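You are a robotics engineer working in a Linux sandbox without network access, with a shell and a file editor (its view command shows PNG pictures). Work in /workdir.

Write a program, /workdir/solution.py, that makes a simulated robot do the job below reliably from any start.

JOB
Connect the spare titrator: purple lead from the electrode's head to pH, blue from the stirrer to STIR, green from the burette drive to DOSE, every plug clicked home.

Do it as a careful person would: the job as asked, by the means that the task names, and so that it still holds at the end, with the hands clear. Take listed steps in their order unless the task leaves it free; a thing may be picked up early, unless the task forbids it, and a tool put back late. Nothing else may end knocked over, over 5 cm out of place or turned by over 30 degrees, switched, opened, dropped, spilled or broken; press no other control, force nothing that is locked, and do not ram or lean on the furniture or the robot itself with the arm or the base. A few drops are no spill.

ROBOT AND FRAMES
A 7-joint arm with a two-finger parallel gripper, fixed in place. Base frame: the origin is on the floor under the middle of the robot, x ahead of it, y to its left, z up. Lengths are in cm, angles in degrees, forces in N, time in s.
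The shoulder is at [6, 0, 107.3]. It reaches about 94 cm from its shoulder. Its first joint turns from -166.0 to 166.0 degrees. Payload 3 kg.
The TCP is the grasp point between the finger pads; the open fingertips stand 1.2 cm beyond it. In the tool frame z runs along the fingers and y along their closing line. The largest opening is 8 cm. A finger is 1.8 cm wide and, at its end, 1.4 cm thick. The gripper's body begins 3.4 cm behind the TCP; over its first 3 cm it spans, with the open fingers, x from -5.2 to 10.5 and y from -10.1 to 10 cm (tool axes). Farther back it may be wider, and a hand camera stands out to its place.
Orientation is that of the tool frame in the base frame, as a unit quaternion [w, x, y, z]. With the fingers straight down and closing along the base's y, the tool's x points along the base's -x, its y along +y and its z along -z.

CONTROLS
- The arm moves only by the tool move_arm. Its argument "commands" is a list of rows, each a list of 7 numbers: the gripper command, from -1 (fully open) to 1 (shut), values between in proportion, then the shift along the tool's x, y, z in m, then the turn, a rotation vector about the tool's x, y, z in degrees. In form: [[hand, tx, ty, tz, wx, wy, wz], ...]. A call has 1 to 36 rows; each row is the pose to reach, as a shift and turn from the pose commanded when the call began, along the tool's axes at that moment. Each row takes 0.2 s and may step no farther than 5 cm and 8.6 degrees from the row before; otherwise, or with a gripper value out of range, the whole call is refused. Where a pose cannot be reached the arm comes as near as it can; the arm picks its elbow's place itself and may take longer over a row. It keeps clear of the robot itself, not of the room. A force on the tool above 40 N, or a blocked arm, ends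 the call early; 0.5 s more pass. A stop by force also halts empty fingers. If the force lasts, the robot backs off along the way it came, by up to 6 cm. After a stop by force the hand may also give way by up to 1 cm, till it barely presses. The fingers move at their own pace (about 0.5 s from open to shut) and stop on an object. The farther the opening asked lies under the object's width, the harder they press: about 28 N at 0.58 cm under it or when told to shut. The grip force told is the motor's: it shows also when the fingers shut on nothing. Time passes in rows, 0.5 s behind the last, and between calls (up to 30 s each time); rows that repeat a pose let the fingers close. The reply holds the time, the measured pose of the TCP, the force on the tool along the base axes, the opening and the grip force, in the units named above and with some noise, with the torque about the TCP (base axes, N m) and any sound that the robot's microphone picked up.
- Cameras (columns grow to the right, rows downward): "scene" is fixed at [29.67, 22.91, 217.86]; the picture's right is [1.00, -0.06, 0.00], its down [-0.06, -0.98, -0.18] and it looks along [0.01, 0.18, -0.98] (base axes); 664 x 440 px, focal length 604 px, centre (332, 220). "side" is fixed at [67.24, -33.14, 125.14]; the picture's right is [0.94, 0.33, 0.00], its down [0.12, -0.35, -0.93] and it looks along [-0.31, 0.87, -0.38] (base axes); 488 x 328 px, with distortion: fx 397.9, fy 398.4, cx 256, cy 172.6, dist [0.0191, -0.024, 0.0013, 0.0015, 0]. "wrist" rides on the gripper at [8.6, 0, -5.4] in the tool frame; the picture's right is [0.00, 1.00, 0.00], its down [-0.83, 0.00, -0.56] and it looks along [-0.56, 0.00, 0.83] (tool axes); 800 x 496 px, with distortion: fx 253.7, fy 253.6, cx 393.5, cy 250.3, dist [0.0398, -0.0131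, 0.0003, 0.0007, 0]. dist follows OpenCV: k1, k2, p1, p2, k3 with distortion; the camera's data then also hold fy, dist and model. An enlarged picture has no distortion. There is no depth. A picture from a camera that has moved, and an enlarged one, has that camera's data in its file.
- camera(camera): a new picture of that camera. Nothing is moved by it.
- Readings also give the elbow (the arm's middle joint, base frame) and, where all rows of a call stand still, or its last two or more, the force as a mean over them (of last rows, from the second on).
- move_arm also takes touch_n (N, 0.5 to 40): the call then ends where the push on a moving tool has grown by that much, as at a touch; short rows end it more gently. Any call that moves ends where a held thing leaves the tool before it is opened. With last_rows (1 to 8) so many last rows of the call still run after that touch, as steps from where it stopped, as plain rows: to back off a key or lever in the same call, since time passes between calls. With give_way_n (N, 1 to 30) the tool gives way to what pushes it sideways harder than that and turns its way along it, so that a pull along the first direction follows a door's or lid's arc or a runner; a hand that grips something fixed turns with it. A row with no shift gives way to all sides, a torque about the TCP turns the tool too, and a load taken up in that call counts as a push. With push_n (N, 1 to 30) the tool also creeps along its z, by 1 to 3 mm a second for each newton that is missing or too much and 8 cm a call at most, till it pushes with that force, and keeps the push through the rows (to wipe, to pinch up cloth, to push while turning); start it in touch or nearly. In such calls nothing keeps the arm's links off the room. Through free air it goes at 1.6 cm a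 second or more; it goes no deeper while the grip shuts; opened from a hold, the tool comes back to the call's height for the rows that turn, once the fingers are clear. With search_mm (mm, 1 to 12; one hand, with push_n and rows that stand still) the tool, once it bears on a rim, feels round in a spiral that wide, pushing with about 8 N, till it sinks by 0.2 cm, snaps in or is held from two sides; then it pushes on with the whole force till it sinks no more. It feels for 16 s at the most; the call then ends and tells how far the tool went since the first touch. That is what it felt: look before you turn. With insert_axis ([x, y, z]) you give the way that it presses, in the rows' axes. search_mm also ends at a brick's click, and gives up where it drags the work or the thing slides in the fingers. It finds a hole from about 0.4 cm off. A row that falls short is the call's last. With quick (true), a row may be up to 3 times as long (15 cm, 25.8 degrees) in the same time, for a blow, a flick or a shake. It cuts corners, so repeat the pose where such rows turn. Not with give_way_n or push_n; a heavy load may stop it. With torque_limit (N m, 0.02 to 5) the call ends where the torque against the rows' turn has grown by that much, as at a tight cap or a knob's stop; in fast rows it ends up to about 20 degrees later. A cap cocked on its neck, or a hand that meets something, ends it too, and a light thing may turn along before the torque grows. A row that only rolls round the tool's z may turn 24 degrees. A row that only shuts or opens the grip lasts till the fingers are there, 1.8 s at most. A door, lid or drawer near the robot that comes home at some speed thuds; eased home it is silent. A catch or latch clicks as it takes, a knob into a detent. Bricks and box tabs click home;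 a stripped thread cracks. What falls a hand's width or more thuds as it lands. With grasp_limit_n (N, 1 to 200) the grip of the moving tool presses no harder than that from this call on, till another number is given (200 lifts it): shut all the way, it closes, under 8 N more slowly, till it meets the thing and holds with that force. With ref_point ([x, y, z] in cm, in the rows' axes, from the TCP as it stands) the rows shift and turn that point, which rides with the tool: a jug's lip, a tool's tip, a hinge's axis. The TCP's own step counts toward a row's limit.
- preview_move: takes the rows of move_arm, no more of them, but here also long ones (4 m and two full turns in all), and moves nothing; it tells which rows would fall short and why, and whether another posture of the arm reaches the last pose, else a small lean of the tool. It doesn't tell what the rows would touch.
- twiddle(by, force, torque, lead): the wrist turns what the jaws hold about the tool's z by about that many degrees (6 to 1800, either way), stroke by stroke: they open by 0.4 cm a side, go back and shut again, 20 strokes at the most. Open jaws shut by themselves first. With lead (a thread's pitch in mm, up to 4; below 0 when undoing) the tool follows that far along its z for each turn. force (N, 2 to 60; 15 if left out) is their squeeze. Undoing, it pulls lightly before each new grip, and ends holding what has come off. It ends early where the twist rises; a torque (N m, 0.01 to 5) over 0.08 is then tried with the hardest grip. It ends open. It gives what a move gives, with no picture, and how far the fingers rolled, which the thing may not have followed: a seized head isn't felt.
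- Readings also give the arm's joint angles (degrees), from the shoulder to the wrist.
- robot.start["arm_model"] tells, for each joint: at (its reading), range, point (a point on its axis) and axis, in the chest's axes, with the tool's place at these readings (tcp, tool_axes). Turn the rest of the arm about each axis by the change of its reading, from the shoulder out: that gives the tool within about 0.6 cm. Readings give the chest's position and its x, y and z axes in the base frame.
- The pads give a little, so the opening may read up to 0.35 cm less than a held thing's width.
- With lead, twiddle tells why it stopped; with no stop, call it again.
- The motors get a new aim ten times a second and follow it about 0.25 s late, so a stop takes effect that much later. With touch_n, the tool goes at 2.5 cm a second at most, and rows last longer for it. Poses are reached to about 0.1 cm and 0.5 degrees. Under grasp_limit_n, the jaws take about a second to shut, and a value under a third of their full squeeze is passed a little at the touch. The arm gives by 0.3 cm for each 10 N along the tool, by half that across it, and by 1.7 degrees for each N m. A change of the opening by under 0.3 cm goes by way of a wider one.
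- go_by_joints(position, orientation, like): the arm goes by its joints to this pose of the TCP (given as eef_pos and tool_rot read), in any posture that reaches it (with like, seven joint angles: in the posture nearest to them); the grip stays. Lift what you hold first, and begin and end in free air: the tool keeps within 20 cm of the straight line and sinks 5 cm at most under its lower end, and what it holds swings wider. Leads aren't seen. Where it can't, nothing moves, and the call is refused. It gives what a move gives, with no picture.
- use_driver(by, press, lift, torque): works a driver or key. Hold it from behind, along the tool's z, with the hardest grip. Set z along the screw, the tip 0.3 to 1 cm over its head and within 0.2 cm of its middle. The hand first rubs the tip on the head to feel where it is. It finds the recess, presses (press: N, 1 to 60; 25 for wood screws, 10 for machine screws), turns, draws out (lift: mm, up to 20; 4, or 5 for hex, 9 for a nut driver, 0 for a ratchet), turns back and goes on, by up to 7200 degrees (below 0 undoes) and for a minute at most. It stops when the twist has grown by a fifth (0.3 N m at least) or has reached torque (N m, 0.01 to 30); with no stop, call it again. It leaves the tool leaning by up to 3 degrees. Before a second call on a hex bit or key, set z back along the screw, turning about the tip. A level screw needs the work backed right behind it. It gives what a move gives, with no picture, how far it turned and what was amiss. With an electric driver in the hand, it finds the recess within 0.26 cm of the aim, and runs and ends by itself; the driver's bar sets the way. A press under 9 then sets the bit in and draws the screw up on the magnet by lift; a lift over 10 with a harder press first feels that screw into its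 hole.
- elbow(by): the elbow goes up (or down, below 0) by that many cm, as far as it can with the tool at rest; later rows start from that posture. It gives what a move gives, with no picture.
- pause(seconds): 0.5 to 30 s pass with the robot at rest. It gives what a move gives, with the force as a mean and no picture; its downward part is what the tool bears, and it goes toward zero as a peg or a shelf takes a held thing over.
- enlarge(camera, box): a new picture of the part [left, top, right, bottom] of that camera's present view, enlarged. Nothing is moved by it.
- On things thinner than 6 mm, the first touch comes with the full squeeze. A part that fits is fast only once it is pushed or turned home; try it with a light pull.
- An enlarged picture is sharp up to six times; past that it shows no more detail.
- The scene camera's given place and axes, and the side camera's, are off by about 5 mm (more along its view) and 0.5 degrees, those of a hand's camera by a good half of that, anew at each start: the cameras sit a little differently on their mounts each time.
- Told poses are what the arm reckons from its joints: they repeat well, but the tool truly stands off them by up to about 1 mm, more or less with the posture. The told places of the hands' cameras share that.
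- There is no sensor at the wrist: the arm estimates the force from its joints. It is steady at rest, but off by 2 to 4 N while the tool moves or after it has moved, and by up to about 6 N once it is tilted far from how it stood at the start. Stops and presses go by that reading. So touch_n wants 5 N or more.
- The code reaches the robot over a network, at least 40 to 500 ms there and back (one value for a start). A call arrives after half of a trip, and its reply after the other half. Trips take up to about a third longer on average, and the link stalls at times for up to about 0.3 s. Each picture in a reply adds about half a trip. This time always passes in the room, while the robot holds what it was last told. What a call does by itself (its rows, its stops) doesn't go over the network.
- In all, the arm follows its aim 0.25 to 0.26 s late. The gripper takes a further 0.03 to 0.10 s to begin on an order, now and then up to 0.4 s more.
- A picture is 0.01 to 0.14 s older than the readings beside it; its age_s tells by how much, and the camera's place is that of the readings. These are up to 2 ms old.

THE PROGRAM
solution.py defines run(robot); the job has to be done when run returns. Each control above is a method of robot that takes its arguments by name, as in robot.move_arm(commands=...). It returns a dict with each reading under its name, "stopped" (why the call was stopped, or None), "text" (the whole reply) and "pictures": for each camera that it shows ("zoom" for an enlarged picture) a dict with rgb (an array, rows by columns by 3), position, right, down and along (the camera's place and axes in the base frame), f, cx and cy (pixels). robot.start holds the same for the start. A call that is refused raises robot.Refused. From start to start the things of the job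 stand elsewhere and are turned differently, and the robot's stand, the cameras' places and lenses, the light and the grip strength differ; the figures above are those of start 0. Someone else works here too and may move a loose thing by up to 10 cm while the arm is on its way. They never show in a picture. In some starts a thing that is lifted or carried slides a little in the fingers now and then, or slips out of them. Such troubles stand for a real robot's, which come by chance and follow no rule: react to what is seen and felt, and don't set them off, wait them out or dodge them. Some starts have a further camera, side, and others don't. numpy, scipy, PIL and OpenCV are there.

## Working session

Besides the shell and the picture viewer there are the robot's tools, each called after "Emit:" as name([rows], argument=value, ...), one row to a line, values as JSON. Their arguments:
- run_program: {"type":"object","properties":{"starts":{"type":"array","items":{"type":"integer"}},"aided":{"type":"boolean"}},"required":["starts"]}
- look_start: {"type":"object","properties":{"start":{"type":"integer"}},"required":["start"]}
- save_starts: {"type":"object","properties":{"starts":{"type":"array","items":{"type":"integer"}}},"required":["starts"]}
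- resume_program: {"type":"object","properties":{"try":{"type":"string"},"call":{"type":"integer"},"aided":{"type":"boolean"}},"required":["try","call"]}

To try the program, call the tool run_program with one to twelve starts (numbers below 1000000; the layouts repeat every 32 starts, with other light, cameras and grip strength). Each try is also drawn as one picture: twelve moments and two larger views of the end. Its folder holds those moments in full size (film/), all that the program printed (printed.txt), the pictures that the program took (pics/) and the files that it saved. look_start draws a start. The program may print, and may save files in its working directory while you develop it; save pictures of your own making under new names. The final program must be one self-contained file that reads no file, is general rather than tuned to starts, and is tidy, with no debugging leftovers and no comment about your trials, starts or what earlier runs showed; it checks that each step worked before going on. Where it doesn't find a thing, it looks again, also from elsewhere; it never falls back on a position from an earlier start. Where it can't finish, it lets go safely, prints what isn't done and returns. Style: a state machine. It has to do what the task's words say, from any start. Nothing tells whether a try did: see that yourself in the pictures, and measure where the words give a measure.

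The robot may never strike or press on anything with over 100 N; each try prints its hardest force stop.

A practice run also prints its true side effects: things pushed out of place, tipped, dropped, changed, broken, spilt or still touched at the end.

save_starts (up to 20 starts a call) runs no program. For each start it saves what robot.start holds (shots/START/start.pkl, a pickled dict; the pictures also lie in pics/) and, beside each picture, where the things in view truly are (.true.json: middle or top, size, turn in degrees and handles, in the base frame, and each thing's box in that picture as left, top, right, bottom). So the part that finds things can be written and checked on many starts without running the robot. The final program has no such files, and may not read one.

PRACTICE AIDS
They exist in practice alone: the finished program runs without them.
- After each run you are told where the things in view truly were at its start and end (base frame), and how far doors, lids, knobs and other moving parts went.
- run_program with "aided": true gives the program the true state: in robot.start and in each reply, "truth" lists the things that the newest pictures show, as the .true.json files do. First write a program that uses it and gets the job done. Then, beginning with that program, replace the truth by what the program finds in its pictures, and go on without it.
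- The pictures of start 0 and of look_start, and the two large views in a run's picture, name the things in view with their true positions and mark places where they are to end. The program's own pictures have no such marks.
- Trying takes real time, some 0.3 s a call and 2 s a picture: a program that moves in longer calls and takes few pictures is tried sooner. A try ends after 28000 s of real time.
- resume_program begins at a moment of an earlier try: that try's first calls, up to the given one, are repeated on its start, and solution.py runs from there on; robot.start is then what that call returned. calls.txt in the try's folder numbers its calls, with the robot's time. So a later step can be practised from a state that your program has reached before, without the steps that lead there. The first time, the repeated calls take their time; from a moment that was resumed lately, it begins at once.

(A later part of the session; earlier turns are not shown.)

```bash
cd /workdir && cat src/80_job.py
```

```text
# ---------------------------------------------------------------- the job

LOOKOUT_HEIGHT, CARRY_HEIGHT, HOIST_HEIGHT = 27.0, 15.0, 33.0
AIM = Pose([-2.3, 0, 4.2])    # where a held plug waits, seen from its socket, so that both show clearly
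TRIES_PER_TURN, ROUNDS = 8, 2  # the two sockets of a lead get two turns each in a round
TRIES_PER_SOCKET = 2 * TRIES_PER_TURN
HOME_GAP = 0.115              # the widest gap seen between a plug and its socket that counts as none


class Job:
    """The state machine. Each state is a method that returns the next one."""

    def __init__(self, robot):
        self.arm = Arm(robot)
        self.titrator = self.bench = None
        self.socket = None                            # the socket in hand
        self.view, self.plugs = None, []              # the last look over the bench, and the loose plugs in it
        self.plug = None                              # the plug in hand
        self.taboo = None                             # if it is only to be moved: the cells where it mustn't be laid
        self.close_view = None                        # the close look down on it
        self.held = None                              # the held plug's pose in the tool frame
        self.stroke = None                            # the opening, start and end for raking or towing a cable
        self.mouth = self.home = None                 # the socket as seen from close by; the hand with the plug in it
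        self.raked, self.last_try, self.fumbles, self.misses, self.rounds = [], 0, 0, 0, 1
        self.unchecked, self.inspected = [], False    # sockets to be looked at; whether nothing changed since all were

    def run(self):
        state = self.search
        while state:
            try:
                state = state()
            except self.arm.robot.Refused as refusal:
                print("A move was refused:", refusal)
                state = None if state == self.finish else self.finish

    # -- helpers

    def travel(self, goal, floor):
        """Takes the hand to a pose, round whatever stands in the way and in whichever posture reaches it."""
        arm, bench = self.arm, self.bench
        points = hand_points(arm.asked_opening)
        if self.held:
            points = np.vstack([points, self.held([[1.5, 0, 0], [0, 0, -0.8]])])
        for swivel in (0, 40, -40, None):
            if arm.move(*plan_route(bench, arm.tool, goal, points, floor)):
                return True
            if arm.stopped or swivel is None:
                return False
            for axis, least in ((UP, 9), (-bench.frame.R[:, 0], 15), (UP, 22)):
                arm.move(arm.tool.shifted(max(least - np.dot(arm.tool.p - bench.frame.p, axis), 0) * axis))
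            arm.change_posture(hand_at(bench.frame, 16, 0.7 * bench.side(arm.tool), 24 if self.held else 30, 0), swivel)

    def go_to_lookout(self, side, out=10.0):
        self.travel(hand_at(self.bench.frame, out, side, LOOKOUT_HEIGHT, 0), LOOKOUT_HEIGHT - 3)

    def holds_plug(self):
        return abs(self.arm.opening - SHAPES[self.plug.colour].width + 0.03) < 0.17

    def let_go(self):
        self.arm.set_opening(min(max(SHAPES[self.plug.colour].width, self.arm.opening) + 1.5, 8))
        self.held = None

    def come_over(self, pose, floor):
        """Brings the hand close over a pose, keeping off the devices on the way down."""
        return self.travel(pose.shifted(2.5 * UP - self.bench.frame.R[:, 0]), floor)

    def twin(self, socket):
        """The socket for the other end of the same lead."""
        return next(other for other in self.bench.sockets if other.colour == socket.colour and other is not socket)

    def open_sockets(self):
        """The sockets that are still to be tried. An upright one has to wait for its lead's other end."""
        return [socket for socket in self.bench.sockets if not socket.plugged and socket.tries < TRIES_PER_SOCKET
                and (self.twin(socket).plugged or not socket.upright)]

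    def plug_for(self, socket):
        """The loose plug that serves a socket, or None. A lead's left end serves its left socket."""
        bench, twin = self.bench, self.twin(socket)
        plugs = sorted((p for p in self.plugs if p.colour == socket.colour), key=lambda p: bench.side(p.pose))
        left = bench.side(socket.pose) > bench.side(twin.pose)
        if len(plugs) == 2:
            return plugs[int(left)]
        return plugs[0] if plugs and (twin.plugged or (bench.heading(plugs[0].pose) > 0) == left) else None

    def others(self):
        return [plug for plug in self.plugs if plug is not self.plug]

    def grip(self, margin, cables=None, way=None):
        """How to take the plug in hand, for its socket or to move it; in the given way, if there is one."""
        ways = [way] if way else ways_to_plug_in(self.socket.lean) if self.taboo is None else WAYS_TO_MOVE
        return plan_grip(self.bench, self.bench.heights(margin, self.others()), self.plug, ways, cables)

    def spot(self, held):
        return plan_spot(self.bench, self.view, self.plug, self.others(), self.taboo, held)

    def tow_of(self, colour, lead):
        """How to tow a traced lead, or None; also while the lead in hand can still be anchored by its other end."""
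        twin = self.twin(self.socket)
        if twin in self.open_sockets() and twin.tries < TRIES_PER_TURN:
            return None
        anchored = any(socket.plugged for socket in self.bench.sockets if socket.colour == colour)
        return plan_tow(self.bench, self.view, colour, lead, self.plugs, anchored)

    def draw_out(self):
        """The state that moves the plug in hand by its cable, or None. Raking goes first, until it has failed twice."""
        bench, view, plug = self.bench, self.view, self.plug
        rakes = [(self.rake, partial(plan_rake, bench, view, plug, self.others(), self.raked, margin))
                 for margin in (0.15, -0.15)]
        lead = bench.trace_lead(view, plug.colour, plug.pose, LEAD_LENGTH)
        tows = [(self.tow, partial(self.tow_of, plug.colour, lead))]
        for state, plan in rakes + tows if len(self.raked) < 2 else tows + rakes:
            self.stroke = plan()
            if self.stroke:
                return state
        return None

    def lead_from_twin(self, socket):
        """A socket's lead as far as it can be followed from its other plug, beginning where it is lost."""
        twin = self.twin(socket)
        plug = twin if twin.plugged and not twin.upright else self.plug_for(twin)
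        return self.bench.trace_lead(self.view, socket.colour, plug.pose, LEAD_LENGTH)[::-1] if plug else []

    def can_shift(self, plug, taboo):
        """Whether a plug can be picked up and laid on a better spot; makes it the plug in hand."""
        self.plug, self.taboo = plug, taboo
        grip = self.grip(0.3)
        return bool(grip and self.spot(grip.pose.inverse() * grip.aligned))

    def make_room(self, plug, taboo):
        """The state that brings a plug out to where it can be taken, or first another out of its way; or None."""
        chart, zone = self.bench.chart, elbow_room(self.bench, plug)
        if self.can_shift(plug, taboo):
            return self.measure
        for other in self.others():
            further_out = self.bench.out(other.middle) > self.bench.out(plug.middle)
            state = further_out and zone[chart.cells(other.middle)] and self.make_room(other, chart.grown(zone, 2))
            if state:
                return state
        self.plug = plug
        return self.draw_out()

    def gap(self, socket):
        """The gap between a socket and its plug, as seen from where the hand is; None where no plug is seen."""
        view = self.arm.zoom(socket.pose(PLUG_ENDS), 1.0)
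        mouth = refit_socket(view, socket)
        plug = fit_seated_plug(view, socket.colour, mouth)
        return plug and -mouth.local(plug.p)[0]

    # -- states

    def search(self):
        """Looks round from high up for the titrator's row of sockets."""
        arm, height = self.arm, self.arm.tool.p[2]
        for bearing, reach, lean in ((20, 42, 5), (0, 48, 15), (45, 48, 15), (-30, 46, 10), (75, 46, 10),
                                     (20, 55, 0), (20, 35, 25), (-60, 46, 10)):
            arm.move(Pose([0, 0, height], level_axes(bearing)) * Pose([reach, 0, 0], hand_axes(lean)))
            view = arm.look()
            learn_optics(view)
            self.titrator = find_titrator(view)
            if self.titrator:
                return self.survey
        return self.finish

    def survey(self):
        """Measures the devices, the electrode's head and the bench from several sides."""
        arm, frame = self.arm, self.titrator.shifted(-SOCKET_HEIGHT * UP)
        for shift in (0, -5, 4):
            views = []
            for side, heading in ((-14, -10), (14, 10)):
                arm.move(hand_at(frame, 10, side + shift, LOOKOUT_HEIGHT, 0, heading))
                views.append(arm.look())
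            faces = {"titrator": self.titrator, "stirrer": find_device(views, self.titrator, "blue"),
                     "drive": find_device(views, self.titrator, "green")}
            head = faces["stirrer"] and find_head(views[-1], faces["stirrer"])
            if not (head and faces["drive"]):
                continue
            heads = [arm.zoom(head([1, 0, 0]), 2.5)]
            arm.move(hand_at(frame, 7, frame.local(head.p)[1] + 9 + shift / 2, LOOKOUT_HEIGHT - 3, 0, -35))
            views.append(arm.look())
            heads.append(arm.zoom(head([1, 0, 0]), 2.5))
            arm.move(hand_at(frame, 14, 12, 22, 12), hand_at(frame, 12, shift / 2, 13, 22))
            close = [arm.look()] + [arm.zoom(face([[0, y, 0] for y in FACES[name].values()]), 3.0)
                                    for name, face in faces.items()]
            faces, seen = fit_faces(views + close, faces)
            head = fit_head(heads, head)
            if head and min(seen.values()) >= 2:
                self.bench = Bench(faces, head, views)
                return self.choose
            arm.move(hand_at(frame, 12, 0, LOOKOUT_HEIGHT, 0))
        return self.finish

    def choose(self):
        """Takes up the first lead that still has an open socket; where one end is stuck, the other gets a turn."""
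        if self.arm.heard("pop"):
            self.unchecked = [socket for socket in self.bench.sockets if socket.plugged]
        if self.unchecked:
            return self.check
        if not self.open_sockets():
            return self.inspect
        turn = lambda socket: socket.tries // TRIES_PER_TURN
        self.socket = min(self.open_sockets(), key=lambda socket: (list(HUES).index(socket.colour), turn(socket)))
        self.last_try, self.raked, self.fumbles = (turn(self.socket) + 1) * TRIES_PER_TURN, [], 0
        return self.locate

    def locate(self):
        """Looks for the socket's plug, from as many places as it takes, and sees what has to be done to take it."""
        bench, socket = self.bench, self.socket
        if socket.tries >= self.last_try:
            return self.choose
        socket.tries += 1
        here, followed, blind_tow = np.clip(bench.side(self.arm.tool), -14, 14), 0, None
        for side in [here] + sorted((-26, -9, 9, 28), key=lambda side: abs(side - here)):
            self.go_to_lookout(side)
            self.view = self.arm.look()
            bench.note_clutter(self.view)
            self.plugs = [plug for colour in HUES for plug in bench.find_plugs(self.view, colour)]
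            wanted = self.plug_for(socket)
            for plug in self.plugs:
                at_edge = bench.inland[bench.chart.cells(plug.middle)] < SAFE_INLAND
                if at_edge and plug is not wanted and socket.tries < 4 and self.can_shift(plug, ~bench.top):
                    return self.measure
            if wanted:
                self.plug, self.taboo = wanted, None
                state = self.measure if self.grip(0.3) else self.make_room(wanted, bench.chart.around(wanted.middle, 2))
                if state:
                    return state
                continue
            lead = self.lead_from_twin(socket)
            stroke = len(lead) > followed and self.tow_of(socket.colour, lead)
            if stroke:
                followed, blind_tow = len(lead), stroke
        if blind_tow:
            self.stroke, socket.tries = blind_tow, socket.tries + 1
            return self.tow
        socket.tries = self.last_try
        return self.choose

    def rake(self):
        """Draws a lead away from the devices with the fingertips, to make room for the hand."""
        arm = self.arm
        arm.asked_opening, start, end = self.stroke
        self.raked.append(start)
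        if self.come_over(start, 20):
            arm.lower(start)
            if arm.tool.p[2] < start.p[2] + 0.6:
                arm.move(start, end, step=1.0)
            arm.move(arm.tool * Pose([-0.3, 0, -0.5]), arm.tool.shifted(5 * UP))
        return self.locate

    def tow(self):
        """Pinches a plug's cable and draws the plug out from where the fingers can't get at it."""
        arm = self.arm
        arm.asked_opening, start, end = self.stroke
        if self.come_over(start, 0):
            arm.lower(start)
            arm.set_opening(0.0)
            arm.move(start.shifted(TOW_LIFT * UP), end.shifted(TOW_LIFT * UP), end.shifted(0.5 * UP), step=1.0)
            arm.set_opening(TOW_RELEASE)
            arm.move(arm.tool.shifted(5 * UP))
        return self.locate

    def measure(self):
        """Looks down on the plug from close by, to see where it lies now and whether it lies free."""
        arm, bench, plug, grip = self.arm, self.bench, self.plug, self.grip(0.3)
        arm.asked_opening = grip.opening
        over = Pose(plug.middle + 19 * UP, level_axes(grip.aligned.heading) @ hand_axes(5))
        if not self.travel(over.shifted(max(6 - bench.out(over.p), 0) * -bench.frame.R[:, 0]), 22):
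            return self.locate
        self.close_view = arm.zoom(plug.pose(PLUG_ENDS), 2.0)
        plug.pose, seen = fit_lying_plug([self.close_view], plug.colour, plug.pose)
        if seen < 0.35:
            return self.locate
        if self.taboo is None and (lies_covered(self.close_view, plug.colour, plug.pose) or not self.grip(0.15)):
            if not self.can_shift(plug, bench.chart.around(plug.middle, 3.3)):
                self.taboo = None
        return self.grasp

    def grasp(self):
        """Comes down over the plug, sees from behind how high and level it lies, and takes it."""
        arm, plug = self.arm, self.plug
        cables = self.bench.cables(self.close_view, plug)
        grip = self.grip(0.15, cables)
        if not grip:
            return self.draw_out() or self.locate
        arm.asked_opening = grip.opening
        if not self.come_over(grip.pose, 0):
            return self.locate
        views = [self.close_view, arm.zoom(plug.pose(PLUG_ENDS), 2.0)]
        for fit in (fit_lying_plug, fit_raised_plug):
            pose, seen = fit(views, plug.colour, plug.pose)
            if seen > 0.5:
                plug.pose = pose
                grip = self.grip(-0.15, cables, grip.way) or grip
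                break
        arm.asked_opening = grip.opening
        arm.lower(grip.pose)
        if arm.tool.p[2] < grip.pose.p[2] + 0.45:
            arm.set_opening(0.0)
        if arm.asked_opening > 0 or arm.opening < 0.5 or (self.taboo is None and not self.holds_plug()):
            self.let_go()
            arm.move(arm.tool.shifted(5 * UP))
            self.fumbles += 1
            return (self.fumbles % 2 == 0 and self.draw_out()) or self.locate
        crosswise = arm.opening > SHAPES[plug.colour].width + 1.0
        self.held, self.misses = arm.tool.inverse() * (plug.pose if crosswise else grip.aligned), 0
        if self.taboo is not None:
            return self.lay_down
        pitch = np.degrees(np.arctan2(-self.held.R[2, 0], self.held.R[0, 0]))
        self.held = Pose(self.held.p * [1, 0, 1], rotation([0, pitch, 0]))
        return self.carry

    def lay_down(self):
        """Lifts the held plug over the other leads and lays it on a better spot, or back where it was."""
        arm, goal = self.arm, (self.spot(self.held) or self.plug.pose) * self.held.inverse()
        arm.move(arm.tool.shifted(max(goal.p[2] + 2 - arm.tool.p[2], 0) * UP), step=1.0)
        if self.travel(goal.shifted(2 * UP), 0):
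            arm.lower(goal.shifted(0.1 * UP))
        self.let_go()
        arm.move(arm.tool.shifted(5 * UP), step=1.5)
        return self.locate

    def carry(self):
        """Brings the plug before its socket; one for the electrode goes high first, so that other leads slide off."""
        arm, bench = self.arm, self.bench
        if self.socket.upright and arm.tool.p[2] < bench.frame.p[2] + CARRY_HEIGHT:
            side = bench.side(self.socket.pose) / 2
            self.travel(hand_at(bench.frame, 12, side, HOIST_HEIGHT, self.socket.lean, bench.heading(arm.tool)), 0)
        arrived = self.travel(self.socket.pose * AIM * self.held.inverse(), CARRY_HEIGHT)
        if not self.holds_plug():
            self.let_go()
            return self.locate
        return self.aim if arrived else self.put_down

    def aim(self):
        """Sees how the plug now sits in the fingers, and sets its pin before the hole."""
        arm, socket = self.arm, self.socket
        plug = arm.tool * self.held
        plug = fit_held_plug(arm.zoom(plug([[0, 0, 0], BODY_REAR]), 1.5), socket.colour, plug) or plug
        self.held, self.mouth = arm.tool.inverse() * plug, refit_socket(arm.zoom(socket.pose.p, 1.8), socket)
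        for tilt, room in ((0, 0.4), (2, 0.4), (4, 0.15)):
            home = self.mouth * Pose([0, 0, 0], level_axes(0, -tilt)) * self.held.inverse()
            if socket.lean < 29 or self.mouth.local(home(HAND_FRONT))[:, 0].max() < -room:
                break
        else:
            return self.put_down
        self.home = home
        arm.heard("snap")
        before = home.shifted(-(SHAPES[socket.colour].pin + 0.35) * self.mouth.R[:, 0])
        arm.move(before.shifted(-0.5 * self.mouth.R[:, 0]), before, step=1.5)
        if not self.holds_plug():
            self.let_go()
            return self.locate
        return self.insert

    def insert(self):
        """Slides the pin in, feeling for the hole if it meets the rim, and pushes the plug until it clicks."""
        arm, axis = self.arm, self.mouth.R[:, 0]
        gap = lambda: np.dot(self.home.p - arm.tool.p, axis)
        pin = SHAPES[self.socket.colour].pin
        if gap() > 0.7:
            arm.move(arm.tool.shifted((gap() - 0.55) * axis), step=0.25, touch_n=9)
        if gap() > pin - 0.2:
            arm.feel_in(axis, 20, 4 + 2 * self.misses)
        if gap() < pin - 0.2 and "snap" not in arm.sounds:
            arm.press(arm.tool.shifted((gap() + 0.8) * axis), 22 + 4 * self.misses, 0.12)
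        if arm.heard("snap") or gap() < 0.45:
            return self.release
        self.misses += 1
        arm.move(arm.tool.shifted((gap() - pin - 1.0) * axis), step=0.3)
        return self.carry if self.misses < 3 else self.put_down

    def release(self):
        """Lets go of the plug and draws the fingers off it."""
        self.let_go()
        self.arm.move(self.arm.tool.shifted(self.socket.pose.R @ [-0.5, 0, 5.5]))
        self.socket.plugged, self.inspected = True, False
        self.unchecked = [self.socket]
        return self.choose

    def check(self):
        """Looks across a socket, from further places if need be, to see that its plug is in and leaves no gap."""
        bench = self.bench
        socket = self.socket = self.unchecked.pop(0)
        side, gaps = bench.side(socket.pose), []
        away = 1.0 if side > 12 else -1.0
        for shift in (0, 2, -2) if socket.upright else (9 * away, -7 * away, 0):
            self.go_to_lookout(side + shift, 10.0 if socket.upright else 4.0)
            gap = self.gap(socket)
            gaps += [] if gap is None else [gap]
            if gaps and np.median(gaps) < HOME_GAP:
                return self.choose
        socket.plugged = False
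        if not gaps:
            return self.choose
        self.plug = Loose(socket.colour, socket.pose * Pose([-np.median(gaps), 0, 0]))
        return self.regrip

    def regrip(self):
        """Takes hold of a plug that sticks in its socket without being home."""
        arm, socket = self.arm, self.socket
        socket.tries += 3
        pose = grasp_of(self.plug.pose, socket.colour, socket.lean + 2, GRASP_BACK + 0.1)
        arm.asked_opening = SHAPES[socket.colour].width + 1.5
        if socket.tries < TRIES_PER_SOCKET and self.travel(pose.shifted(socket.pose.R @ [-0.5, 0, 5.5]), 22):
            arm.move(pose, step=0.6, touch_n=10)
            arm.set_opening(0.0)
            if not self.holds_plug():
                return self.release
            self.held = arm.tool.inverse() * self.plug.pose
            self.mouth, self.home, self.misses = socket.pose, socket.pose * self.held.inverse(), 0
            return self.insert
        return self.choose

    def put_down(self):
        """Has a plug that must be taken anew laid before its socket."""
        bench = self.bench
        self.plug.pose, self.taboo = bench.frame * Pose([-4.5, bench.side(self.socket.pose), 0.65]), ~bench.top
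        return self.lay_down

    def inspect(self):
        """Has every plug looked at once more, since the last one was handled."""
        if self.inspected:
            if self.rounds == ROUNDS or all(socket.plugged for socket in self.bench.sockets):
                return self.finish
            self.rounds += 1
            for socket in self.bench.sockets:
                socket.tries = 0
            return self.choose
        self.inspected = True
        plugged = [socket for socket in self.bench.sockets if socket.plugged]
        self.unchecked = sorted(plugged, key=lambda socket: self.bench.side(socket.pose))
        return self.choose

    def finish(self):
        """Ends with an empty hand, clear of everything, and tells what isn't done."""
        if self.bench is None:
            print("Not done: the devices and their sockets weren't found, so no lead is connected.")
            return None
        if self.held:
            self.let_go()
        self.go_to_lookout(-8)
        for socket in self.bench.sockets:
            if not socket.plugged:
                print(f"Not done: the {socket.colour} lead isn't home in {socket.name}.")
        return None


def run(robot):
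    Job(robot).run()
```

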